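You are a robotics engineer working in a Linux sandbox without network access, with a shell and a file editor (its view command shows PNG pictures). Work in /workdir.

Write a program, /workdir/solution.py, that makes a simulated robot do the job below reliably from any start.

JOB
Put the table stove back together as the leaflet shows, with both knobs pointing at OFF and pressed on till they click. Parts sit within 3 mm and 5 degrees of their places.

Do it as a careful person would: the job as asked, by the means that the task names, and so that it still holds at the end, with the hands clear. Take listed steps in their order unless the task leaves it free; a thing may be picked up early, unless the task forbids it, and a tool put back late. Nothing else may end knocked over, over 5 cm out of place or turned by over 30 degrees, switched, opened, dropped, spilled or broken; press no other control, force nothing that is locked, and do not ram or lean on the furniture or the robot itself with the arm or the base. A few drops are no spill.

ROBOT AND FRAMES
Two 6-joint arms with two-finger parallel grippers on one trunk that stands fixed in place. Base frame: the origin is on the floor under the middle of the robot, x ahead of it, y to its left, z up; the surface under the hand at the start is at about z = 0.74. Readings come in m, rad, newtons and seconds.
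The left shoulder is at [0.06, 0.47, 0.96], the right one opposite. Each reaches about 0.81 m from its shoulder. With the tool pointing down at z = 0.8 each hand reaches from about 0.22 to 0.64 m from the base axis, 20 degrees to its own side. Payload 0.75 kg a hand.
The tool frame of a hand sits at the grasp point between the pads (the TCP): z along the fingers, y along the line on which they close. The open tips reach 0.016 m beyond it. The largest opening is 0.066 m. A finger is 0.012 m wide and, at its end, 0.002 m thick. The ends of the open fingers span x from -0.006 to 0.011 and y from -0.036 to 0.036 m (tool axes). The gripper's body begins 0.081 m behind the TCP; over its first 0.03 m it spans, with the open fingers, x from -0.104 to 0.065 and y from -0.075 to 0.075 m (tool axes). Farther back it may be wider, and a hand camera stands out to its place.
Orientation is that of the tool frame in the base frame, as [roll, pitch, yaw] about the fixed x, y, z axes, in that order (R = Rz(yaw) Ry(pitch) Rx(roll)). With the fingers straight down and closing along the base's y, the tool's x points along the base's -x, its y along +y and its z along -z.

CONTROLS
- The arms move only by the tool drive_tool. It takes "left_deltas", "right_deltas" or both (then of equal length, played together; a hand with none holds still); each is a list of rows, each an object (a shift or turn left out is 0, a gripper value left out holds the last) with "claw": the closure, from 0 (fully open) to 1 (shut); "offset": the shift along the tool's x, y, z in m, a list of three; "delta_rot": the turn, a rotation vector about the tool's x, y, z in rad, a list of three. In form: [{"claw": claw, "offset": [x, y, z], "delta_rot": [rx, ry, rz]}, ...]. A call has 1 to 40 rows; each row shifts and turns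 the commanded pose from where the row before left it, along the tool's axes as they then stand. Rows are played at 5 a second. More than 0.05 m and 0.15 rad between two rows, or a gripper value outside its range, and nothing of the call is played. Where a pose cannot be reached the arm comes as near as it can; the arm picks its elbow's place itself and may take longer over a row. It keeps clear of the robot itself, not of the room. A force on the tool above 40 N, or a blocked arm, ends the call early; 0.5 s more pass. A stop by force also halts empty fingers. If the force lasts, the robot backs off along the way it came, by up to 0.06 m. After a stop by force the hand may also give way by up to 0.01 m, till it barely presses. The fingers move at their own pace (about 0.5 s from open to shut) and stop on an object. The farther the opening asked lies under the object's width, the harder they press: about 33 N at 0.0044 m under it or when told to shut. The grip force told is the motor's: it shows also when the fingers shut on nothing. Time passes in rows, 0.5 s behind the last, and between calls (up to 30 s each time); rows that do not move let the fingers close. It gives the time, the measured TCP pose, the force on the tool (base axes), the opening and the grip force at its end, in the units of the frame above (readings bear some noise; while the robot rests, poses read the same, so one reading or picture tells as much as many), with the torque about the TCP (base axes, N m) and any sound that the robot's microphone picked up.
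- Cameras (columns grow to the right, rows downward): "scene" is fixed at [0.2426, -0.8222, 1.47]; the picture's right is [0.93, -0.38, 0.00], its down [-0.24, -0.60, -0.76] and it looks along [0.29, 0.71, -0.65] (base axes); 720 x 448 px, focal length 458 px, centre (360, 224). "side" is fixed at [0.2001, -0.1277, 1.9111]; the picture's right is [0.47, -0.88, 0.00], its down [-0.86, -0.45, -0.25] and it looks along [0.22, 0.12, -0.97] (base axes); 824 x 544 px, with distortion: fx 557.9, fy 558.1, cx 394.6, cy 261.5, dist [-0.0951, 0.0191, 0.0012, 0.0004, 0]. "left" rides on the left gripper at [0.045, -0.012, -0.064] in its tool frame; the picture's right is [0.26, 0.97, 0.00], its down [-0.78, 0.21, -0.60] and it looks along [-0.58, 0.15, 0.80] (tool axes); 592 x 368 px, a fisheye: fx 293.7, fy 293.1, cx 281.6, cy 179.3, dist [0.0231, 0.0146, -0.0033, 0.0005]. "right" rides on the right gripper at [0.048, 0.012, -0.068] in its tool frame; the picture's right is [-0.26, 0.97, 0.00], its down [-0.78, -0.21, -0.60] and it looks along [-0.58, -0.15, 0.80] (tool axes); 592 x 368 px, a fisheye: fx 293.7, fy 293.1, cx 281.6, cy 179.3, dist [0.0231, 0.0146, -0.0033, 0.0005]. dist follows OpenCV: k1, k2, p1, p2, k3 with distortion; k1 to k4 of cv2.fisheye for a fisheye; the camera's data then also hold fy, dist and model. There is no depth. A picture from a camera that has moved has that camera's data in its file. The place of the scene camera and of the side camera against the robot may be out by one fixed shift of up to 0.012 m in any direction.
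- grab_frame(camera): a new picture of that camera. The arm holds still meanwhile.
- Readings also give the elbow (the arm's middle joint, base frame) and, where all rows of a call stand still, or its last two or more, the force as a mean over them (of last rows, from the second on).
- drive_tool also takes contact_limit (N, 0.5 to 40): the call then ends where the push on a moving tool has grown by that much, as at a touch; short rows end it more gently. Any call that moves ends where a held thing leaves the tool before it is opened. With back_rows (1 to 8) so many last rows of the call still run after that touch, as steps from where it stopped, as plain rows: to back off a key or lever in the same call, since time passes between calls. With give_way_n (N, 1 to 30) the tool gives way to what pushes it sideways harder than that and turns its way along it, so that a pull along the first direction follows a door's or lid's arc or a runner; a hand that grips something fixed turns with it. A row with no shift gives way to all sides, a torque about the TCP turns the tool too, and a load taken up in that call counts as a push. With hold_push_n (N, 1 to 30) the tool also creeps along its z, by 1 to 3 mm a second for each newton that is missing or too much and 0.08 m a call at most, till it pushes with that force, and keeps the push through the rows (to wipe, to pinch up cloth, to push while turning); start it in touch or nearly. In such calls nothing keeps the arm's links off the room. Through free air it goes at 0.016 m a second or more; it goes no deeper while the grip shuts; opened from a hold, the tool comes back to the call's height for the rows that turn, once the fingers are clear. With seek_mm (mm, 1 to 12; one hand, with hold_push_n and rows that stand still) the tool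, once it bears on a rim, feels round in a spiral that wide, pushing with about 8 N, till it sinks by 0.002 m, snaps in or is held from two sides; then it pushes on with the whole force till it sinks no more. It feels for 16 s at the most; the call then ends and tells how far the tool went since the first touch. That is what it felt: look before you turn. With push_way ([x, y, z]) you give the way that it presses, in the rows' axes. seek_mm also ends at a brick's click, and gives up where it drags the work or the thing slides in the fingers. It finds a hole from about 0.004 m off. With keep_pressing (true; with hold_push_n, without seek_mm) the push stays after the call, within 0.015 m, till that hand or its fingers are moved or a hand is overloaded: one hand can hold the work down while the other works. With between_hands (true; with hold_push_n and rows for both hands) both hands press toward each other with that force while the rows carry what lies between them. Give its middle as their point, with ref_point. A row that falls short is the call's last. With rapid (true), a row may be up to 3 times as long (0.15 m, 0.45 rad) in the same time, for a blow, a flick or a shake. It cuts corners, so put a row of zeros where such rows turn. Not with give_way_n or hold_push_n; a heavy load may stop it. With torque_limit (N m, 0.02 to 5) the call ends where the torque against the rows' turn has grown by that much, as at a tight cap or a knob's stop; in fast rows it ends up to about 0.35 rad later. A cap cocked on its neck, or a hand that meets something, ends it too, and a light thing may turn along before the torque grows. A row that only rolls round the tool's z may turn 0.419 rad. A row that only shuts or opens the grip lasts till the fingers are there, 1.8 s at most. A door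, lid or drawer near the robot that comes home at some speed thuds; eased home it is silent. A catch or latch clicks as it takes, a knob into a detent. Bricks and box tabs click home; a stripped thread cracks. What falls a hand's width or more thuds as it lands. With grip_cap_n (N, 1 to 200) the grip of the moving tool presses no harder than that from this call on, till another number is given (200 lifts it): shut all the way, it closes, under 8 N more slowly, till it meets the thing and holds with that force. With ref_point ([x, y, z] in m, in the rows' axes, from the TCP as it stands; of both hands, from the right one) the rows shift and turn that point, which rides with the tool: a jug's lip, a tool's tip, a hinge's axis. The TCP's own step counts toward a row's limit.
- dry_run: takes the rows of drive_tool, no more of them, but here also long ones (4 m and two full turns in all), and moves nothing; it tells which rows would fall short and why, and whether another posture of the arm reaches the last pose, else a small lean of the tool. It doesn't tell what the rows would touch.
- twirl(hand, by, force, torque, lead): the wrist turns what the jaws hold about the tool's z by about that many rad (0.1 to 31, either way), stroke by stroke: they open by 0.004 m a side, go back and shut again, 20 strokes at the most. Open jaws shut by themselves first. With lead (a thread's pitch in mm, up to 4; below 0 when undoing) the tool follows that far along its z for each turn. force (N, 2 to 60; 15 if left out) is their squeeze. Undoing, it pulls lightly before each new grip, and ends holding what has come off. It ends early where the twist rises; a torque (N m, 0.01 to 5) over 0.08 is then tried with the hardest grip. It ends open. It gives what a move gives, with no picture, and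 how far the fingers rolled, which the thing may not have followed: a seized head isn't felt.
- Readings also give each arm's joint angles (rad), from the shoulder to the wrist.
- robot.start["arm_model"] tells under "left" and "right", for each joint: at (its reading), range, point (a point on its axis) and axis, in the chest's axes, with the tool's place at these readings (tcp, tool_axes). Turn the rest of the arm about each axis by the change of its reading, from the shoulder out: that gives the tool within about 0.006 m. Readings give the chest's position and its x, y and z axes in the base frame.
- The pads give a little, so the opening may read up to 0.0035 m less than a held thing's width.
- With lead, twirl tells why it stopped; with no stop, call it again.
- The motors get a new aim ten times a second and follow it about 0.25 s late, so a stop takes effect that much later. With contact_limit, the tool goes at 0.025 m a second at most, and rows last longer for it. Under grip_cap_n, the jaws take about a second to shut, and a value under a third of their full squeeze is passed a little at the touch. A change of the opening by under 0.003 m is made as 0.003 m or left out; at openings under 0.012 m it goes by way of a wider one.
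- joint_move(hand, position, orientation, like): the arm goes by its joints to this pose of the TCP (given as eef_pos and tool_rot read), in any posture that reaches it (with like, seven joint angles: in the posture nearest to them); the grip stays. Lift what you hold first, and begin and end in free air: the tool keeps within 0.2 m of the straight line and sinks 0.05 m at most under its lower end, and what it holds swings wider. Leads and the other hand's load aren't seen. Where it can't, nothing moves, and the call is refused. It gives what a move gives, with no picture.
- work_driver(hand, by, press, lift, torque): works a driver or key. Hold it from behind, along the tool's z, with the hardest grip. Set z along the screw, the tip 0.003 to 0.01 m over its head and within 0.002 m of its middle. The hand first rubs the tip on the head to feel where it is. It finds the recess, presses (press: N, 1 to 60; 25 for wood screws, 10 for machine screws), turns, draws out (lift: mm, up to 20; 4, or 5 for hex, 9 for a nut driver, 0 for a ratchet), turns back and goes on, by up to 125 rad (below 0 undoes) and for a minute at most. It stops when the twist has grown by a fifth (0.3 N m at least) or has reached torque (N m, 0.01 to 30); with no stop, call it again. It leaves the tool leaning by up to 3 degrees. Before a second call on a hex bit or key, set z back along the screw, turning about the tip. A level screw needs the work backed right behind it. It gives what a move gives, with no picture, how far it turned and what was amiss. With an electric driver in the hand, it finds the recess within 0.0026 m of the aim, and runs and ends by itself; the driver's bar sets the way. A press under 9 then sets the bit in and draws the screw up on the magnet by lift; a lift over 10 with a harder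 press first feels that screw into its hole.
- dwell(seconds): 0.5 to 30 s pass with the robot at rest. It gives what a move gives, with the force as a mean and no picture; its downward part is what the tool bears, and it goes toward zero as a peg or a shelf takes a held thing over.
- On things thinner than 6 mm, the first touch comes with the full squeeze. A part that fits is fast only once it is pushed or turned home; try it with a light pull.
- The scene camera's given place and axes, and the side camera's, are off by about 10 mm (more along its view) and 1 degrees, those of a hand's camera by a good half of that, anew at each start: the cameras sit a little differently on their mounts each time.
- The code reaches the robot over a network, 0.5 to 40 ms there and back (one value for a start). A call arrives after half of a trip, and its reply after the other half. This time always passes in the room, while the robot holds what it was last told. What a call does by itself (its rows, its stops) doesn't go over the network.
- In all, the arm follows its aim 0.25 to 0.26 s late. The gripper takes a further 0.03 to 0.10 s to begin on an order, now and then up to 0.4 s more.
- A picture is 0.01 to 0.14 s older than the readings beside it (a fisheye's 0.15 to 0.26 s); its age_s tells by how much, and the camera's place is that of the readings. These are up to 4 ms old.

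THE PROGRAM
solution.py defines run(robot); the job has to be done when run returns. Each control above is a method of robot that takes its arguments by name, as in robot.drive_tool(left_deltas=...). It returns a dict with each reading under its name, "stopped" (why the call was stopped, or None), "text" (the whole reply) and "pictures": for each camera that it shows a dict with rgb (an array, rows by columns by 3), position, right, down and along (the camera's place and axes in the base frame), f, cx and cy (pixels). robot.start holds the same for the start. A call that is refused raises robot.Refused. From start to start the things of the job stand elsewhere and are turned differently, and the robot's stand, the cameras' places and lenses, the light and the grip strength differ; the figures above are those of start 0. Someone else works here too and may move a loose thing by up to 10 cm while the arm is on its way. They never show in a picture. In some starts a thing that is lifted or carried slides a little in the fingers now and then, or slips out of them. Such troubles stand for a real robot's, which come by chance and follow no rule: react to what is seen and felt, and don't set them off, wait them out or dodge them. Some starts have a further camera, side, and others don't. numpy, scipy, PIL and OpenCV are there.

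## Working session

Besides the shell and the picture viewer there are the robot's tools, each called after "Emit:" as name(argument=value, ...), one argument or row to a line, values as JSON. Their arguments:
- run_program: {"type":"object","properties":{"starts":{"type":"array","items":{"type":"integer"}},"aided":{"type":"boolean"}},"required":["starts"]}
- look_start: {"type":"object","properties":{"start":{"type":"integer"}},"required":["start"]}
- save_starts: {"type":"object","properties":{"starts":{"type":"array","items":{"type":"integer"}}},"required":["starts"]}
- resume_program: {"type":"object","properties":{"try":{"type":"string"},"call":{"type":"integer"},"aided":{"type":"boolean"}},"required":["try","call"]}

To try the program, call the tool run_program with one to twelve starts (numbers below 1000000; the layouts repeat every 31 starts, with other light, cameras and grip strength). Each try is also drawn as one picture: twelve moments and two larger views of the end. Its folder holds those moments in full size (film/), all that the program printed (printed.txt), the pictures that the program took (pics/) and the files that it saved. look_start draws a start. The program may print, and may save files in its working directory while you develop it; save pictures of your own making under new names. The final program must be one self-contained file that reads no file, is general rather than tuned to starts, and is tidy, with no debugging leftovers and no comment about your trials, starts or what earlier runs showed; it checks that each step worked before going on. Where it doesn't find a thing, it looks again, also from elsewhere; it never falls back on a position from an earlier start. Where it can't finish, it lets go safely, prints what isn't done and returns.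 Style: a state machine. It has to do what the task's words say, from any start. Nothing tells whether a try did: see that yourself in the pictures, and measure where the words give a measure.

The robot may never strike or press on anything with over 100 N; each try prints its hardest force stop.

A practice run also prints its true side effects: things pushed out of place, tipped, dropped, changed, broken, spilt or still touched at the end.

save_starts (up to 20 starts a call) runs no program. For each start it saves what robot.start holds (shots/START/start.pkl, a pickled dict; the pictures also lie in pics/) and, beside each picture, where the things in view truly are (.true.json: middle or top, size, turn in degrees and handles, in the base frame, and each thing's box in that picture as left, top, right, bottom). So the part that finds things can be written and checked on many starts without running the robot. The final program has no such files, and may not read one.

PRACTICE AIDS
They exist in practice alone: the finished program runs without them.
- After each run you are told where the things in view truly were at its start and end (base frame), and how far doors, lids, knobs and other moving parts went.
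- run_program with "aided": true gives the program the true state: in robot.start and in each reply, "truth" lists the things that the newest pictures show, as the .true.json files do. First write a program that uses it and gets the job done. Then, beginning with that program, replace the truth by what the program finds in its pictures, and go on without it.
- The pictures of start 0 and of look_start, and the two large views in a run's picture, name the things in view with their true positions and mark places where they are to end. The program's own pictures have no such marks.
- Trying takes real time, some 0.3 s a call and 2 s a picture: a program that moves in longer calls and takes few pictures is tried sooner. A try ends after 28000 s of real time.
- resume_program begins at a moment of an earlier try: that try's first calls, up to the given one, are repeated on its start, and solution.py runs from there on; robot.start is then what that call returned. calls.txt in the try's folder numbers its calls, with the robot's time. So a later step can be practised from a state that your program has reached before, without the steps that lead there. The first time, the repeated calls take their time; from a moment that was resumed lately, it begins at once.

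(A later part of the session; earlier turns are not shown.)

```bash
cd /workdir/dev; ls -la; cat mk.sh; wc -l p*.py
```

```text
total 158608
drwxr-xr-x 4 agent agent      4096 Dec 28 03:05 .
drwxr-xr-x 8 agent agent      4096 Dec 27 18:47 ..
-rw-r--r-- 1 agent agent      1675 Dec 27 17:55 base0.py
-rw-r--r-- 1 agent agent      1655 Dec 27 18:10 bundle.py
-rw-r--r-- 1 agent agent      1804 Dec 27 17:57 cam0.py
-rw-r--r-- 1 agent agent 161572382 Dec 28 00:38 caps.pkl
-rw-r--r-- 1 agent agent      1137 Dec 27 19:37 dbg.py
-rw-r--r-- 1 agent agent      1476 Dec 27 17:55 ex1.py
-rw-r--r-- 1 agent agent      1415 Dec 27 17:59 ex2.py
-rw-r--r-- 1 agent agent      1958 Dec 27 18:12 ex3.py
-rw-r--r-- 1 agent agent      1074 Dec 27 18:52 ex4.py
-rw-r--r-- 1 agent agent      1108 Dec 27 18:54 ex5.py
-rw-r--r-- 1 agent agent      3020 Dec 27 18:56 ex6.py
-rw-r--r-- 1 agent agent      6556 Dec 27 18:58 ex7.py
-rw-r--r-- 1 agent agent      2391 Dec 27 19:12 ex8.py
-rw-r--r-- 1 agent agent      3186 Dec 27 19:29 ex9.py
-rw-r--r-- 1 agent agent     87973 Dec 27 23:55 final_before_tidy.py
drwxr-xr-x 2 agent agent      4096 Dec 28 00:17 good_034
drwxr-xr-x 2 agent agent      4096 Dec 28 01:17 good_038
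-rw-r--r-- 1 agent agent      1257 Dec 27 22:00 h1.py
-rw-r--r-- 1 agent agent       404 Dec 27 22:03 h2.py
-rw-r--r-- 1 agent agent        20 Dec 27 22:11 h3.py
-rw-r--r-- 1 agent agent      3506 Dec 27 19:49 hooks.py
-rw-r--r-- 1 agent agent      3098 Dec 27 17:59 k0.py
-rw-r--r-- 1 agent agent      1423 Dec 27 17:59 kin0.py
-rwxr-xr-x 1 agent agent       326 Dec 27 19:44 mk.sh
-rw-r--r-- 1 agent agent     10425 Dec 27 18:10 mounts.pkl
-rw-r--r-- 1 agent agent     10425 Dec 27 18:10 mounts2.pkl
-rwxr-xr-x 1 agent agent       383 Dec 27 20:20 n.sh
-rw-r--r-- 1 agent agent       952 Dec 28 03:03 p0_head.py
-rw-r--r-- 1 agent agent      2627 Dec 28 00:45 p1_geom.py
-rw-r--r-- 1 agent agent      7380 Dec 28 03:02 p2_shape.py
-rw-r--r-- 1 agent agent     11449 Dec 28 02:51 p3_view.py
-rw-r--r-- 1 agent agent      2322 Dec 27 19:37 p4_old.py
-rw-r--r-- 1 agent agent     11371 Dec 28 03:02 p4_things.py
-rw-r--r-- 1 agent agent     10407 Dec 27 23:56 p5_arm.py
-rw-r--r-- 1 agent agent      4328 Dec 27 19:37 p6_old.py
-rw-r--r-- 1 agent agent     12690 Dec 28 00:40 p6_room.py
-rw-r--r-- 1 agent agent     11487 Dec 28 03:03 p7_find.py
-rw-r--r-- 1 agent agent     27858 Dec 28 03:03 p8_job.py
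-rw-r--r-- 1 agent agent       380 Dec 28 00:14 sh.py
-rw-r--r-- 1 agent agent       697 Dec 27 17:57 sheet.py
-rw-r--r-- 1 agent agent       834 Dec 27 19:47 show.py
-rw-r--r-- 1 agent agent    218106 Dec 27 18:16 stovefit.pkl
-rw-r--r-- 1 agent agent       791 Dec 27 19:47 t1.py
-rw-r--r-- 1 agent agent      1226 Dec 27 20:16 t2.py
-rw-r--r-- 1 agent agent      1471 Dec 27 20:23 t3.py
-rw-r--r-- 1 agent agent      1938 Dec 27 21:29 t_bowl.py
-rw-r--r-- 1 agent agent      1229 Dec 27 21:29 t_bowl2.py
-rw-r--r-- 1 agent agent      1900 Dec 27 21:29 t_bowl3.py
-rw-r--r-- 1 agent agent       551 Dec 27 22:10 t_c.py
-rw-r--r-- 1 agent agent      1892 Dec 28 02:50 t_carve.py
-rw-r--r-- 1 agent agent      1646 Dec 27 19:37 t_det.py
-rw-r--r-- 1 agent agent       881 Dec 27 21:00 t_end.py
-rw-r--r-- 1 agent agent       963 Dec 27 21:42 t_far.py
-rw-r--r-- 1 agent agent      3599 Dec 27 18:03 t_fing.py
-rw-r--r-- 1 agent agent      2192 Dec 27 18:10 t_fing2.py
-rw-r--r-- 1 agent agent      1015 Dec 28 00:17 t_flip.py
-rw-r--r-- 1 agent agent       597 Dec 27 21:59 t_h2.py
-rw-r--r-- 1 agent agent      2774 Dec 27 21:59 t_hand.py
-rw-r--r-- 1 agent agent       996 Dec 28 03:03 t_k10.py
-rw-r--r-- 1 agent agent       790 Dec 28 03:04 t_k11.py
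-rw-r--r-- 1 agent agent      2069 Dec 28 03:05 t_k12.py
-rw-r--r-- 1 agent agent      1040 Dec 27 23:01 t_k2.py
-rw-r--r-- 1 agent agent       606 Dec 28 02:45 t_k3.py
-rw-r--r-- 1 agent agent      2160 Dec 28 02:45 t_k4.py
-rw-r--r-- 1 agent agent      3256 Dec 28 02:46 t_k5.py
-rw-r--r-- 1 agent agent       334 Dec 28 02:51 t_k6.py
-rw-r--r-- 1 agent agent       914 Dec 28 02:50 t_k7.py
-rw-r--r-- 1 agent agent       935 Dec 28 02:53 t_k8.py
-rw-r--r-- 1 agent agent      1103 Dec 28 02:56 t_k9.py
-rw-r--r-- 1 agent agent      2910 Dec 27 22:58 t_kh.py
-rw-r--r-- 1 agent agent      1915 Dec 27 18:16 t_kin.py
-rw-r--r-- 1 agent agent      3291 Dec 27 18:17 t_kin2.py
-rw-r--r-- 1 agent agent      1086 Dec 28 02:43 t_kk.py
-rw-r--r-- 1 agent agent       613 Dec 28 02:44 t_kk2.py
-rw-r--r-- 1 agent agent       922 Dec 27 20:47 t_knob.py
-rw-r--r-- 1 agent agent      1485 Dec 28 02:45 t_kset.py
-rw-r--r-- 1 agent agent      1418 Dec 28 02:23 t_lean.py
-rw-r--r-- 1 agent agent      2679 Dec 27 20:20 t_lib.py
-rw-r--r-- 1 agent agent      1327 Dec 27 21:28 t_model.py
-rw-r--r-- 1 agent agent       674 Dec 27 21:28 t_model2.py
-rw-r--r-- 1 agent agent       726 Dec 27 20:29 t_plan.py
-rw-r--r-- 1 agent agent      1264 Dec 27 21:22 t_play.py
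-rw-r--r-- 1 agent agent      1735 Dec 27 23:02 t_pre.py
-rw-r--r-- 1 agent agent       686 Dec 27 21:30 t_push.py
-rw-r--r-- 1 agent agent       719 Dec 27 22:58 t_r.py
-rw-r--r-- 1 agent agent       909 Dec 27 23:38 t_rel.py
-rw-r--r-- 1 agent agent      4153 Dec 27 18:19 t_shapes.py
-rw-r--r-- 1 agent agent       722 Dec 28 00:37 t_sp0.py
-rw-r--r-- 1 agent agent       864 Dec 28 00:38 t_sp1.py
-rw-r--r-- 1 agent agent      1660 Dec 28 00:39 t_sp2.py
-rw-r--r-- 1 agent agent      2920 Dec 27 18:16 t_stove.py
-rw-r--r-- 1 agent agent      1277 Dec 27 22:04 t_sur.py
-rw-r--r-- 1 agent agent      1317 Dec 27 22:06 t_sur2.py
-rw-r--r-- 1 agent agent      5720 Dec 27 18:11 v0.py
-rw-r--r-- 1 agent agent      5434 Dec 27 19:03 x0.py
-rw-r--r-- 1 agent agent       766 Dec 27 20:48 x1.py
-rw-r--r-- 1 agent agent      1433 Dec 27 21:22 x2.py
-rw-r--r-- 1 agent agent       739 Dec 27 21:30 x3.py
-rw-r--r-- 1 agent agent      1021 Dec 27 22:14 x4.py
-rw-r--r-- 1 agent agent       485 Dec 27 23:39 x5.py
-rw-r--r-- 1 agent agent      1671 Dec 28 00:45 x6.py
-rw-r--r-- 1 agent agent      2424 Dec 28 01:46 x7.py
#!/bin/bash
# mk.sh dev | final [extra files]
cd /workdir/dev; M="p1_geom.py p2_shape.py p3_view.py p4_things.py p5_arm.py p6_room.py p7_find.py p8_job.py"
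if [ "$1" = final ]; then cat p0_head.py $M | grep -v '#dbg$' > ../solution.py; else shift; cat $M hooks.py "$@" > ../solution.py; fi
python -m py_compile ../solution.py
    14 p0_head.py
   103 p1_geom.py
   121 p2_shape.py
   216 p3_view.py
    64 p4_old.py
   235 p4_things.py
   196 p5_arm.py
    81 p6_old.py
   223 p6_room.py
   197 p7_find.py
   548 p8_job.py
  1998 total
```

```bash
cd /workdir/dev; for f in p*.py; do diff good_038/$f $f > /tmp/d_$f.txt; echo "== $f $(wc -l < /tmp/d_$f.txt)"; done; cat /tmp/d_p*.txt | head -400
```

```text
== p0_head.py 8
== p1_geom.py 0
== p2_shape.py 15
== p3_view.py 6
== p4_old.py 0
== p4_things.py 28
== p5_arm.py 0
== p6_old.py 0
== p6_room.py 0
== p7_find.py 26
== p8_job.py 43
10,12c10,12
< A wedged bowl leads to slide_bowl, a stove that may have moved to check_stove, and a hindered move or a lost
< grip to recover, put_back and let_down. A burner or cap that lies on its side or upside down is, where need be,
< first turned upright on a free spot of the stove, by the same states.
---
> A part that does not go home leads to lift_off, a wedged bowl to slide_bowl, a stove that may have moved to
> check_stove, and a hindered move or a lost grip to recover, put_back and let_down. A burner or cap that lies on
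> its side or upside down is, where need be, first turned upright on a free spot of the stove, by the same states.
17c17,19
<     """Points on edges, each with the normals of its two faces and the contrast that it shows."""
---
>     """Points on edges, each with the normals of its two faces and the contrast that it shows.
> 
>     Where coarse is set, only so many of them show from afar."""
20c22
<         self.table = np.zeros((0, 18))
---
>         self.table, self.coarse = np.zeros((0, 18)), None
82c84,85
<         table, eye = self.table, apply(inverse(place), view.camera[:3, 3])
---
>         eye = apply(inverse(place), view.camera[:3, 3])
>         table = self.table if norm(eye) < 0.19 else self.table[:self.coarse]
7,8c7,8
<     (16, -0.3, 9.5, 0, 2.1), (-18, -12.7, 16.3, 3.4, 16.8), (-22, -14, 24, 3.8, 22), (-30, -17, 29, 4.6, 28),
<     (-44, -22, 30, 6, 34), (-66, -30, 20, 8, 50)]) * MM
---
>     (16, -0.3, 9.5, 0, 2.1), (-18, -12.7, 16.3, 3.4, 16.8), (-34, -18.5, 20, 5, 28), (-46, -23, 27, 6.2, 33),
>     (-52, -25, 27, 6.8, 36), (-66, -30, 20, 8, 50)]) * MM
76c76,81
<     shape.mark([(2.4, -1.5), (14.6, -1.5), (14.6, 1.5), (2.4, 1.5)], 29, (6, 2, 6, 2), LIGHT)
---
>     shape.mark([(2.5, -1.5), (15, -1.5), (15, 1.5), (2.5, 1.5)], 29, (6, 3, 6, 3), LIGHT)
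>     shape.coarse = len(shape.table)
>     shape.circle(17, 16.3, 36, 1, NONE, DARK)
>     for end in (1, -1):
>         shape.line((14 * end, -3, 29), (14 * end, 3, 29), 5, UP, (end, 0, 0), NONE, DARK)
>         shape.line((15.3 * end, -3.5, 29), (15.3 * end, 3.5, 29), 4, UP, (end, 0, 0), DARK, fillet=1)
151,152c156,159
<     def postures(self, spot):
<         """The part resting over a spot in all the ways that it can."""
---
>     def postures(self, spot, slants=None):
>         """The part over a spot, at each of the slants (a heading and a tilt) or else in all the ways that it rests."""
>         slants = slants or [(heading, tilt) for tilt in self.tilts
>                             for heading in np.arange(0, 360, 20 if 0 < tilt < 3 else 360) * DEG]
154,155c161
<         return [self.resting(spot, rot_z(way) @ rot_y(tilt) @ rot_z(yaw)) for tilt in self.tilts
<                 for way in np.arange(0, 360, 20 if 0 < tilt < 3 else 360) * DEG for yaw in yaws]
---
>         return [self.resting(spot, rot_z(way) @ rot_y(tilt) @ rot_z(yaw)) for way, tilt in slants for yaw in yaws]
219a226,230
> 
>     def judge(self, stove):
>         """Settles whether the part is seated. A pan support that is slightly off may be standing on a lug."""
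>         slack = 0.0023 if self.kind is SUPPORT and self.tries < 3 else 0.0045
>         self.seated = self.sits(stove, slack) and (self.clicked or self.kind is not KNOB)
130a131,139
> def leaning_fit(views, kind, stove, point):
>     """The best fit of a wide part that has fallen near the point, and leans on the side of the stove."""
>     x, y, _ = apply(inverse(stove), point)
>     spot = ground(stove, apply(stove, [x, math.copysign(0.27, y), 0]))
>     headings = yaw_of(stove) + math.copysign(90 * DEG, y) + span(45 * DEG, 15 * DEG)
>     guesses = kind.postures(spot, list(itertools.product(headings, np.arange(15, 56, 5) * DEG)))
>     return closer_fit(views, kind, stove, best_fit(views, kind.shape, guesses, 0.04, 0.004, turn=0.15).place)
> 
> 
151c160
<     """The best fit of a held part, which may have slid down or swung since it was last seen."""
---
>     """The best fit of a held part, which may have slid down, swung or shifted along the pads since it was seen."""
153d161
<     loose, shift = (((0, -5, 5), (0, -5, 5, -10, 10)), 0.002) if kind is BOWL else (((0,), (0,)), 0.0013)
155c163,165
<     for slide, swung, droop, aside in itertools.product((0, 3, 6, 10), swings, *loose):
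---
>     droops, shift, doubt = ((0, -5, 5), 0.002, 5) if kind is BOWL else ((0,), 0.0013, 10)
>     asides = {BOWL: (0, -5, 5, -10, 10), KNOB: (0, -4, 4)}.get(kind, (0,))
>     for slide, swung, droop, aside in itertools.product((0, 3, 6, 10), swings, droops, asides):
160c170
<         worth = found.score - (5 if kind is BOWL else 10) * norm(step[:3]) - 0.25 * norm(step[3:5])
---
>         worth = found.score - doubt * norm(step[:3]) - 0.25 * norm(step[3:5])
144c144,146
<         return 0.095 if self.part.kind is BOWL else 0.035
---
>         """How far the part has to rise from where it lay to be free of what stands beside it."""
>         hull = apply(shifted(self.taken_at, 0.035 * UP) @ inverse(self.held), self.part.kind.hull)
>         return 0.095 if self.part.kind is BOWL or self.room.gaps(hull, self.part) < 0.008 else 0.035
168c170,171
<                     arm.find_mount(views[arm]) if k in (0, 4) else None
---
>                     if k in (0, 4):
>                         arm.find_mount(views[arm])
239a243,244
>                 if len(views) == 2 and part.last_seen is not None and part.kind in (BOWL, SUPPORT):
>                     fits.append(leaning_fit(views, part.kind, stove, part.last_seen))
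242c247
<                     part.seated = part.sits(stove) and (part.clicked or part.kind is not KNOB)
---
>                     part.judge(stove)
365,367c370
<             self.glide(arm, shifted(arm.tool, 0.015 * UP), 0.004)
<             self.part.tries += 1
<             return self.carry if self.part.tries % 4 else self.put_back
---
>             return self.lift_off
387c390,396
<         return self.let_go
---
>         return self.let_go if part.clicked else self.lift_off
> 
>     def lift_off(self):
>         """Lifts a part that has not gone home, to aim it anew or, now and then, to take it anew."""
>         self.glide(self.arm, shifted(self.arm.tool, 0.018 * UP), 0.004)
>         self.part.tries += 1
>         return self.carry if self.part.tries % 4 else self.put_back
409,410c418
<         strict = part.kind is SUPPORT and part.tries < 3
<         part.seated = part.sits(stove, 0.0023 if strict else 0.0045) and (part.clicked or part.kind is not KNOB)
---
>         part.judge(stove)
447c455
<         if offset is not None and norm(offset) > 0.0018 and len(part.pushes) < MOST_TRIES:
---
>         if offset is not None and norm(offset) > 0.0015 and len(part.pushes) < MOST_TRIES:
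```

```bash
cd /workdir/dev; cat p0_head.py p1_geom.py p2_shape.py p3_view.py
```

```text
"""Puts the table stove together: drip bowls, burners, caps, pan supports, and last the knobs, pointing at OFF.

The hands' cameras find everything, by fitting the known outlines of stove and parts to the edges in their
pictures. The stove also serves to calibrate both arms. Each part is looked at before it is taken, in the
fingers, and in its seat; a step that did not work is done again. The states are the methods of Job:

    calibrate > survey > choose > (find >) approach > take > carry > lay_bowl or set_down (> press)
    > let_go > withdraw (> check_bowl > push_bowl) > choose > ... > inspect > finish

A part that does not go home leads to lift_off, a wedged bowl to slide_bowl, a stove that may have moved to
check_stove, and a hindered move or a lost grip to recover, put_back and let_down. A burner or cap that lies on
its side or upside down is, where need be, first turned upright on a free spot of the stove, by the same states.
"""

import itertools
import math

import cv2
import numpy as np
from scipy.spatial.transform import Rotation

# ---------------------------------------------------------------------------
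# Poses: 4 x 4 matrices, lengths in metres, angles in radians
# ---------------------------------------------------------------------------

UP = np.array([0.0, 0.0, 1.0])
DEG = math.pi / 180
MM = 0.001


def rot(vector):
    return cv2.Rodrigues(np.asarray(vector, float))[0]


def rotvec(matrix):
    return Rotation.from_matrix(matrix).as_rotvec()


def rot_x(angle):
    c, s = math.cos(angle), math.sin(angle)
    return np.array([[1.0, 0, 0], [0, c, -s], [0, s, c]])


def rot_y(angle):
    c, s = math.cos(angle), math.sin(angle)
    return np.array([[c, 0, s], [0, 1.0, 0], [-s, 0, c]])


def rot_z(angle):
    c, s = math.cos(angle), math.sin(angle)
    return np.array([[c, -s, 0], [s, c, 0], [0, 0, 1.0]])


def pose(position=(0, 0, 0), axes=None):
    result = np.eye(4)
    result[:3, 3] = position
    if axes is not None:
        result[:3, :3] = axes
    return result


def inverse(frame):
    return pose(-frame[:3, :3].T @ frame[:3, 3], frame[:3, :3].T)


def apply(frame, points):
    return np.asarray(points, float) @ frame[:3, :3].T + frame[:3, 3]


def nudged(frame, step):
    """The frame shifted by step[:3] and turned by step[3:], both in its own axes."""
    return frame @ pose(step[:3], rot(step[3:]))


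def difference(frame, other):
    """The step that nudges the frame onto the other."""
    between = inverse(frame) @ other
    return np.concatenate([between[:3, 3], rotvec(between[:3, :3])])


def shifted(frame, shift):
    return pose(frame[:3, 3] + shift, frame[:3, :3])


def blend(start, end, share):
    turn = rotvec(start[:3, :3].T @ end[:3, :3])
    return pose(start[:3, 3] + share * (end[:3, 3] - start[:3, 3]), start[:3, :3] @ rot(share * turn))


def norm(vector):
    return float(np.linalg.norm(vector))


def unit(vector):
    return vector / (np.linalg.norm(vector, axis=-1, keepdims=True) + 1e-12)


def wrap(angle, period=2 * math.pi):
    return (angle + period / 2) % period - period / 2


def tilt_of(frame):
    return math.acos(max(-1.0, min(1.0, frame[2, 2])))


def swing(start, end):
    """The shortest turn that takes one direction to another."""
    axis = np.cross(start, end)
    if norm(axis) < 1e-9 and start @ end < 0:
        return rot(unit(np.cross(start, [0.6, 0.7, 0.3])) * math.pi)
    return rot(unit(axis) * math.atan2(norm(axis), start @ end))


def yaw_of(frame):
    axes = swing(frame[:3, 2], UP) @ frame[:3, :3]
    return math.atan2(axes[1, 0], axes[0, 0])


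# ---------------------------------------------------------------------------
# Shapes: the edges by which each thing is known in a picture (sizes in mm)
# ---------------------------------------------------------------------------

NONE, ANY, DARK, LIGHT, BRASS = range(-1, 4)


def contrast(slopes, kinds):
    """How well changes of colour across edges, inward, suit their kinds. Brass is yellow, or else it glares."""
    brighter = slopes.mean(-1)
    brass = np.maximum(slopes @ np.float32([0.6, 0.4, -1]), 0.7 * brighter)
    return np.choose(kinds, [np.sqrt((slopes * slopes).mean(-1)), -brighter, brighter, brass])


class Shape:
    """Points on edges, each with the normals of its two faces and the contrast that it shows.

    Where coarse is set, only so many of them show from afar."""

    def __init__(self):
        self.table, self.coarse = np.zeros((0, 18)), None
        self.cylinders, self.screens = [], []
        self.colour, self.surface, self.normals = None, np.zeros((0, 3)), np.zeros((0, 3))

    def paint(self, colour, rings):
        """Rings (radius, z, rise of the normal) of points on the surface that show a colour."""
        spokes = [(rot_z(k * math.pi / 4)[:, 0], *ring) for ring in rings for k in range(8)]
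        self.colour = colour
        self.surface = np.array([radius * out + z * UP for out, radius, z, _ in spokes]) * MM
        self.normals = np.array([rise * UP if rise else out for out, _, _, rise in spokes])

    def painted(self, view, place):
        """The coloured points that face the camera."""
        eye = apply(inverse(place), view.camera[:3, 3])
        return self.surface[((unit(eye - self.surface) * self.normals).sum(1) > 0.3) & ~self.hides(self.surface, eye)]

    def add(self, points, tangents, face_a, face_b, outward, fillet, rim, crease):
        """rim is the contrast where one face is in view, crease where both are."""
        rows = np.zeros((len(points), 18))
        for k, value in enumerate((points * MM, tangents, face_a, face_b, outward)):
            rows[:, 3 * k:3 * k + 3] = value
        rows[:, 15:] = fillet * MM, rim, crease
        self.table = np.vstack([self.table, rows])

    def circle(self, radius, z, count, facing, rim, crease=NONE, wall=1, fillet=0.0, centre=(0, 0)):
        """The edge between a level face (facing up or down) and a wall that faces out (1) or in (-1)."""
        angle = (np.arange(count) + 0.5) * 2 * math.pi / count
        radial = np.stack([np.cos(angle), np.sin(angle), 0 * angle], 1)
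        points = np.array([*centre, z - facing * fillet]) + (radius - wall * fillet) * radial
        self.add(points, np.cross(UP, radial), facing * UP, wall * radial, wall * radial + facing * UP,
                 fillet, rim, crease)

    def cylinder(self, radius, low, high, count, rim, crease=NONE, fillet=0.0, centre=(0, 0), ends=(1, -1)):
        for facing in ends:
            self.circle(radius, high if facing > 0 else low, count, facing, rim, crease, 1, fillet, centre)
        self.cylinders.append((np.array(centre) * MM, radius * MM, low * MM, high * MM, rim))

    def line(self, start, end, count, face_a, face_b, rim, crease=NONE, fillet=0.0, outward=None):
        start, end, face_a, face_b = (np.array(v, float) for v in (start, end, face_a, face_b))
        share = (np.arange(count)[:, None] + 0.5) / count
        points = start + share * (end - start) - fillet * (face_a + face_b)
        self.add(points, unit(end - start), face_a, face_b, face_a + face_b if outward is None else outward,
                 fillet, rim, crease)

    def mark(self, corners, z, counts, contrast):
        """A flat mark on a level face; its corners run anticlockwise."""
        for k, count in enumerate(counts):
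            start, end = np.array([*corners[k], z]), np.array([*corners[(k + 1) % len(corners)], z])
            self.line(start, end, count, UP, UP, NONE, contrast, outward=np.cross(end - start, UP))

    def plate(self, corners, counts, thickness, heading, contrast, fillet=0.0):
        """An upright plate; its corners (along the heading, up) run anticlockwise."""
        along, across = rot_z(heading)[:, 0], rot_z(heading)[:, 1]
        for k, count in enumerate(counts):
            start, end = (c[0] * along + c[1] * UP for c in (corners[k], corners[(k + 1) % len(corners)]))
            for side in (across, -across):
                half = side * thickness / 2
                self.line(start + half, end + half, count, side, unit(np.cross(across, end - start)), contrast,
                          fillet=fillet)

    def outline(self, view, place):
        """Points, tangents and contrasts of the edges that face the camera; the inside is on the left."""
        eye = apply(inverse(place), view.camera[:3, 3])
        table = self.table if norm(eye) < 0.19 else self.table[:self.coarse]
        sight = unit(table[:, :3] - eye)
        shown = ((sight * table[:, 6:9]).sum(1) < 0).astype(int) + ((sight * table[:, 9:12]).sum(1) < 0)
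        kinds = np.choose(shown, [NONE, table[:, 16], table[:, 17]]).astype(int)
        normal = unit(np.cross(sight, table[:, 3:6]))
        outward = np.where((shown == 2)[:, None] & (table[:, 15:16] == 0), table[:, 12:15] - table[:, 6:9] * (
            table[:, 12:15] * table[:, 6:9]).sum(1, keepdims=True), table[:, 12:15])
        sign = np.sign((normal * outward).sum(1, keepdims=True))
        bulge = np.where((shown == 1)[:, None], normal * sign, unit(table[:, 12:15]))
        points, tangents, kinds = [table[:, :3] + bulge * table[:, 15:16]], [table[:, 3:6] * sign], [kinds]
        for centre, radius, low, high, rim in self.cylinders:
            toward = eye[:2] - centre
            if norm(toward) > 1.3 * radius and high - low > 5 * MM:
                heights = np.linspace(low + 2 * MM, high - 2 * MM, max(2, round((high - low) / (3 * MM))))
                for side in (1, -1):
                    angle = math.atan2(toward[1], toward[0]) + side * math.acos(radius / norm(toward))
                    points.append(np.array([*centre, 0]) + radius * rot_z(angle)[:, 0] + heights[:, None] * UP)
                    tangents.append(np.tile(side * UP, (len(heights), 1)))
                    kinds.append(np.full(len(heights), rim))
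        points, tangents, kinds = np.concatenate(points), np.concatenate(tangents), np.concatenate(kinds)
        keep = (kinds != NONE) & ~self.hides(points, eye)
        return points[keep], tangents[keep], kinds[keep]

    def hides(self, points, eye, foreign=False):
        """Which points lie behind the shape's cylinders, or, if they are not its own, behind its screens."""
        margin = (1.5 if foreign else -0.8) * MM
        ray = eye - points
        rise = np.where(abs(ray[:, 2]) < 1e-9, 1e-9, ray[:, 2])
        hidden = np.zeros(len(points), bool)
        for centre, radius, low, high, *_ in self.cylinders + self.screens * foreign:
            enter, leave = np.sort([(low - margin - points[:, 2]) / rise, (high + margin - points[:, 2]) / rise], 0)
            enter, leave = np.maximum(enter, 0), np.minimum(leave, 1)
            offset, flat = points[:, :2] - centre, ray[:, :2]
            nearest = np.clip(-(offset * flat).sum(1) / ((flat * flat).sum(1) + 1e-12), enter, leave)
            hidden |= (enter < leave) & (np.linalg.norm(offset + nearest[:, None] * flat, axis=1) < radius + margin)
        return hidden


# ---------------------------------------------------------------------------
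# Pictures of the hand cameras, and the fitting of shapes to them
# ---------------------------------------------------------------------------

FINGER_SECTIONS = np.array([  # z, then the spans in x and, from the tip's inner face, in y
    (16, -0.3, 9.5, 0, 2.1), (-18, -12.7, 16.3, 3.4, 16.8), (-34, -18.5, 20, 5, 28), (-46, -23, 27, 6.2, 33),
    (-52, -25, 27, 6.8, 36), (-66, -30, 20, 8, 50)]) * MM


def finger_corners(opening, side, depths):
    """The four corners of a finger's section at each of the depths, in the tool frame."""
    spans = [np.interp(-depths, -FINGER_SECTIONS[:, 0], FINGER_SECTIONS[:, k]) for k in range(5)]
    return np.stack([np.stack([spans[x], side * (opening / 2 + spans[y]), spans[0]], 1)
                     for x in (1, 2) for y in (3, 4)], 1)


class Fingers:
    """The outline of the fingers, by which a camera's place on its hand is found."""

    @staticmethod
    def outline(view, _):
        points, tangents = [], []
        for side in (1, -1):
            near, far = (np.array([x, side * view.opening / 2, 0.016]) for x in (0.0095, -0.0003))
            outer = near + [0, side * 0.0021, 0]
            back, inner = np.array([0.2, side * 0.432, -1]), np.array([-0.363, side * 0.1, -1])
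            for start, end, count in ((outer + 0.024 * back, outer + 0.001 * back, 14),
                                      (0.88 * near + 0.12 * far, 0.12 * near + 0.88 * far, 6),
                                      (far + 0.002 * inner, far + 0.05 * inner, 16)):
                points.append(np.linspace(start, end, count))
                tangents.append(np.tile(side * unit(end - start), (count, 1)))
        points = np.concatenate(points)
        return points, np.concatenate(tangents), np.full(len(points), DARK)


class View:
    """One fisheye picture. camera is its pose in the room; clear marks the pixels that may be trusted."""

    def __init__(self, picture, opening):
        self.opening = opening
        self.image = cv2.GaussianBlur(picture['rgb'].astype(np.float32), (0, 0), 0.7)
        self.focal = np.array([picture['f'], picture['fy']])
        self.centre = np.array([picture['cx'], picture['cy']])
        self.lens = np.array(picture['dist'])
        left, _, right = np.linalg.svd(np.array([picture['right'], picture['down'], picture['along']]).T)
        self.camera = pose(picture['position'], left @ right)
        rows, columns = np.mgrid[:self.image.shape[0], :self.image.shape[1]]
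        self.field = np.hypot(columns - self.centre[0], rows - self.centre[1]) < 1.1 * self.focal[0]
        self.field[:3] = self.field[-30:] = self.field[:, :3] = self.field[:, -3:] = False
        self.clear = self.field
        self.covers = []
        self.slopes = {}
        red, green, blue = np.moveaxis(self.image, -1, 0)
        warmth, brightness = (red - blue) / (red + blue + 1), self.image.mean(-1)
        self.colours = {BRASS: np.maximum(1.4 * (warmth > 0.37), 0.85 * ((red > 230) & (green > 205))),
                        DARK: (warmth < 0.3) & (brightness < 0.62 * np.percentile(brightness[self.field], 80))}

    def pixels(self, points):
        """Where points in the camera's frame show."""
        radius = np.hypot(points[..., 0], points[..., 1]) + 1e-12
        angle = np.arctan2(radius, points[..., 2])
        square, k = angle * angle, self.lens
        scale = angle * (1 + square * (k[0] + square * (k[1] + square * (k[2] + square * k[3])))) / radius
        return points[..., :2] * scale[..., None] * self.focal + self.centre

    def project(self, points):
        return self.pixels(apply(inverse(self.camera), points))

    def cells(self, pixels):
        rows, columns = self.clear.shape
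        return (np.clip(np.rint(pixels[..., 1]), 0, rows - 1).astype(int),
                np.clip(np.rint(pixels[..., 0]), 0, columns - 1).astype(int))

    def sees(self, pixels):
        return self.clear[self.cells(pixels)]

    def mask_fingers(self, mount):
        mask = np.zeros(self.clear.shape, np.uint8)
        for side in (1, -1):
            corners = finger_corners(self.opening, side, np.arange(0.016, -0.0661, -0.002))
            corners = np.rint(self.pixels(apply(inverse(mount), corners))).astype(np.int32)
            for k in range(len(corners) - 1):
                cv2.fillConvexPoly(mask, cv2.convexHull(corners[k:k + 2].reshape(-1, 2)), 1)
        self.clear = self.field & (cv2.dilate(mask, np.ones((7, 7), np.uint8)) == 0)

    def covered(self, points):
        """Which points of the room lie behind one of the covers, the other things that are in view."""
        hidden = np.zeros(len(points), bool)
        for shape, place in self.covers:
            back = inverse(place)
            hidden |= shape.hides(apply(back, points), apply(back, self.camera[:3, 3]), foreign=True)
        return hidden

    def pixels_and_normals(self, points, tangents):
        pixels = self.pixels(points)
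        along = unit(self.pixels(points + 1e-4 * tangents) - pixels)
        return pixels, np.stack([-along[..., 1], along[..., 0]], -1)

    def edges(self, pixels, normals, kinds, reach):
        """Offsets and strengths of the three best edges of the wanted contrast along each normal."""
        steps = np.arange(-reach - 1.5, reach + 1.6, 0.5)
        lines = pixels[:, None] + steps[None, :, None] * normals[:, None]
        along = np.stack([normals[:, 1], -normals[:, 0]], -1)[:, None]
        profile = sum(cv2.remap(self.image, (lines + aside * along).astype(np.float32), None, cv2.INTER_LINEAR,
                                borderMode=cv2.BORDER_REPLICATE) for aside in (-1.2, 0, 1.2)) / 3
        response = contrast((profile[:, :-4] - profile[:, 4:]) / 2, kinds[:, None])
        before, here, after = response[:, :-2], response[:, 1:-1], response[:, 2:]
        peak = (here > before) & (here >= after) & (here > 1.2) & self.sees(lines[:, 3:-3])
        offsets = steps[3:-3] + 0.25 * (before - after) / np.minimum(before - 2 * here + after, -1e-6)
        strengths = np.where(peak, here, 0)
        best = np.argsort(-strengths, 1)[:, :3]
        return np.take_along_axis(np.where(peak, offsets, 0), best, 1), np.take_along_axis(strengths, best, 1)

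    def tint(self, shape, places):
        """At each of the places, which differ by shifts alone: how far the shape's surface shows its colour."""
        if shape.colour is None:
            return np.ones(len(places))
        points = shape.painted(self, places[0])
        cells = self.cells(self.project(points @ places[0, :3, :3].T + places[:, None, :3, 3]))
        clear = self.clear[cells]
        return np.minimum(((self.colours[shape.colour][cells] * clear).sum(1) + 0.3) / (0.87 * clear.sum(1) + 0.6), 1)

    def scan(self, outline, places, blur):
        """A quick score of an outline at each of many places in the room."""
        if blur not in self.slopes:
            soft = cv2.GaussianBlur(np.log(self.image + 25), (0, 0), blur) * (blur * 0.3)
            self.slopes[blur] = cv2.Sobel(soft, -1, 1, 0), cv2.Sobel(soft, -1, 0, 1)
        across, down = self.slopes[blur]
        points, tangents, kinds = outline
        scores = []
        for first in range(0, len(places), 1000):
            seen = inverse(self.camera) @ places[first:first + 1000]
            axes = seen[:, :3, :3].transpose(0, 2, 1)
            pixels, normals = self.pixels_and_normals(points @ axes + seen[:, None, :3, 3], tangents @ axes)
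            cells = self.cells(pixels)
            rightward, downward = across[cells], down[cells]
            inward = contrast(-rightward * normals[..., :1] - downward * normals[..., 1:], kinds)
            sideways = contrast(rightward * normals[..., 1:] - downward * normals[..., :1], ANY)
            scores.append(((inward - sideways) / (abs(inward) + sideways + 0.1) * self.clear[cells]).mean(1))
        return np.concatenate(scores)


class Fit:
    """A fitted place, the information behind it, and how many of the edges in view were met."""

    def __init__(self, place, information=None, met=0, shown=0):
        self.place, self.information, self.met = place, information, met
        self.quality = met / max(shown, 1)
        self.score = met / (shown + 15)

    @property
    def convincing(self):
        return self.score > 0.33 and self.quality > 0.5


def nearest_edges(offsets, strengths, shifts, scale):
    misses = offsets - shifts[:, None]
    weights = strengths / (strengths + 4) * np.sqrt(strengths / (strengths.max(1, keepdims=True) + 1e-6))
    weights = weights / (1 + (misses / scale) ** 2) ** 2
    best = np.arange(len(shifts)), weights.argmax(1)
    return misses[best], weights[best]


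def fit(views, shape, place, shift, turn, reaches=(8, 5, 3, 2), prior=None):
    """Moves a place until the shape's outline lies on edges in the views.

    shift and turn tell how far the truth may be from the prior, along and about the room's axes."""
    prior = place if prior is None else prior
    to_room = np.kron(np.eye(2), prior[:3, :3])
    stiffness = to_room.T @ np.diag(1 / np.concatenate([np.ones(3) * shift, np.ones(3) * turn]) ** 2) @ to_room
    for reach in reaches:
        found = []
        for view in views:
            seen = inverse(view.camera) @ place
            points, tangents, kinds = shape.outline(view, place)
            pixels, normals = view.pixels_and_normals(apply(seen, points), tangents @ seen[:3, :3].T)
            use = view.sees(pixels) & ~view.covered(apply(place, points))
            if use.sum() >= 4:
                points, pixels, normals = points[use], pixels[use], normals[use]
                moved = view.pixels(apply(seen, points + 1e-5 * np.eye(3)[:, None]))
                gain = ((moved - pixels) * normals).sum(-1).T / 1e-5
                edges = view.edges(pixels, normals, kinds[use], reach)
                found.append((np.hstack([gain, np.cross(points, gain)]), *edges))
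        if not found:
            return Fit(place)
        gains, offsets, strengths = (np.concatenate(column) for column in zip(*found))
        step, strain = np.zeros(6), difference(prior, place)
        for scale in (1, 0.7, 0.5, 0.4):
            misses, weights = nearest_edges(offsets, strengths, gains @ step, scale * reach)
            information = (gains.T * weights) @ gains
            step += np.linalg.solve(information + stiffness, (gains.T * weights) @ misses - stiffness @ (strain + step))
        place = nudged(place, step)
    return Fit(place, information, int(((abs(misses) < 1) & (weights > 0.1)).sum()), len(misses))


def grid(frame, xs, ys, zs=(0,), yaws=(0,)):
    """The frame, shifted along the room's axes and turned about the vertical in all of these ways."""
    shifts = np.stack(np.meshgrid(xs, ys, zs), -1).reshape(-1, 3)
    places = np.repeat([pose(frame[:3, 3], rot_z(yaw) @ frame[:3, :3]) for yaw in yaws], len(shifts), 0)
    places[:, :3, 3] += np.tile(shifts, (len(yaws), 1))
    return places


def span(reach, step):
    count = round(reach / step)
    return np.arange(-count, count + 1) * step


def peaks(places, scores, count, apart):
    """The best places that lie apart from one another."""
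    found, scores = [], scores.copy()
    while len(found) < count and scores.max() > 0:
        found.append(places[scores.argmax()])
        scores[np.linalg.norm(places[:, :3, 3] - found[-1][:3, 3], axis=1) < apart] = 0
    return found
```

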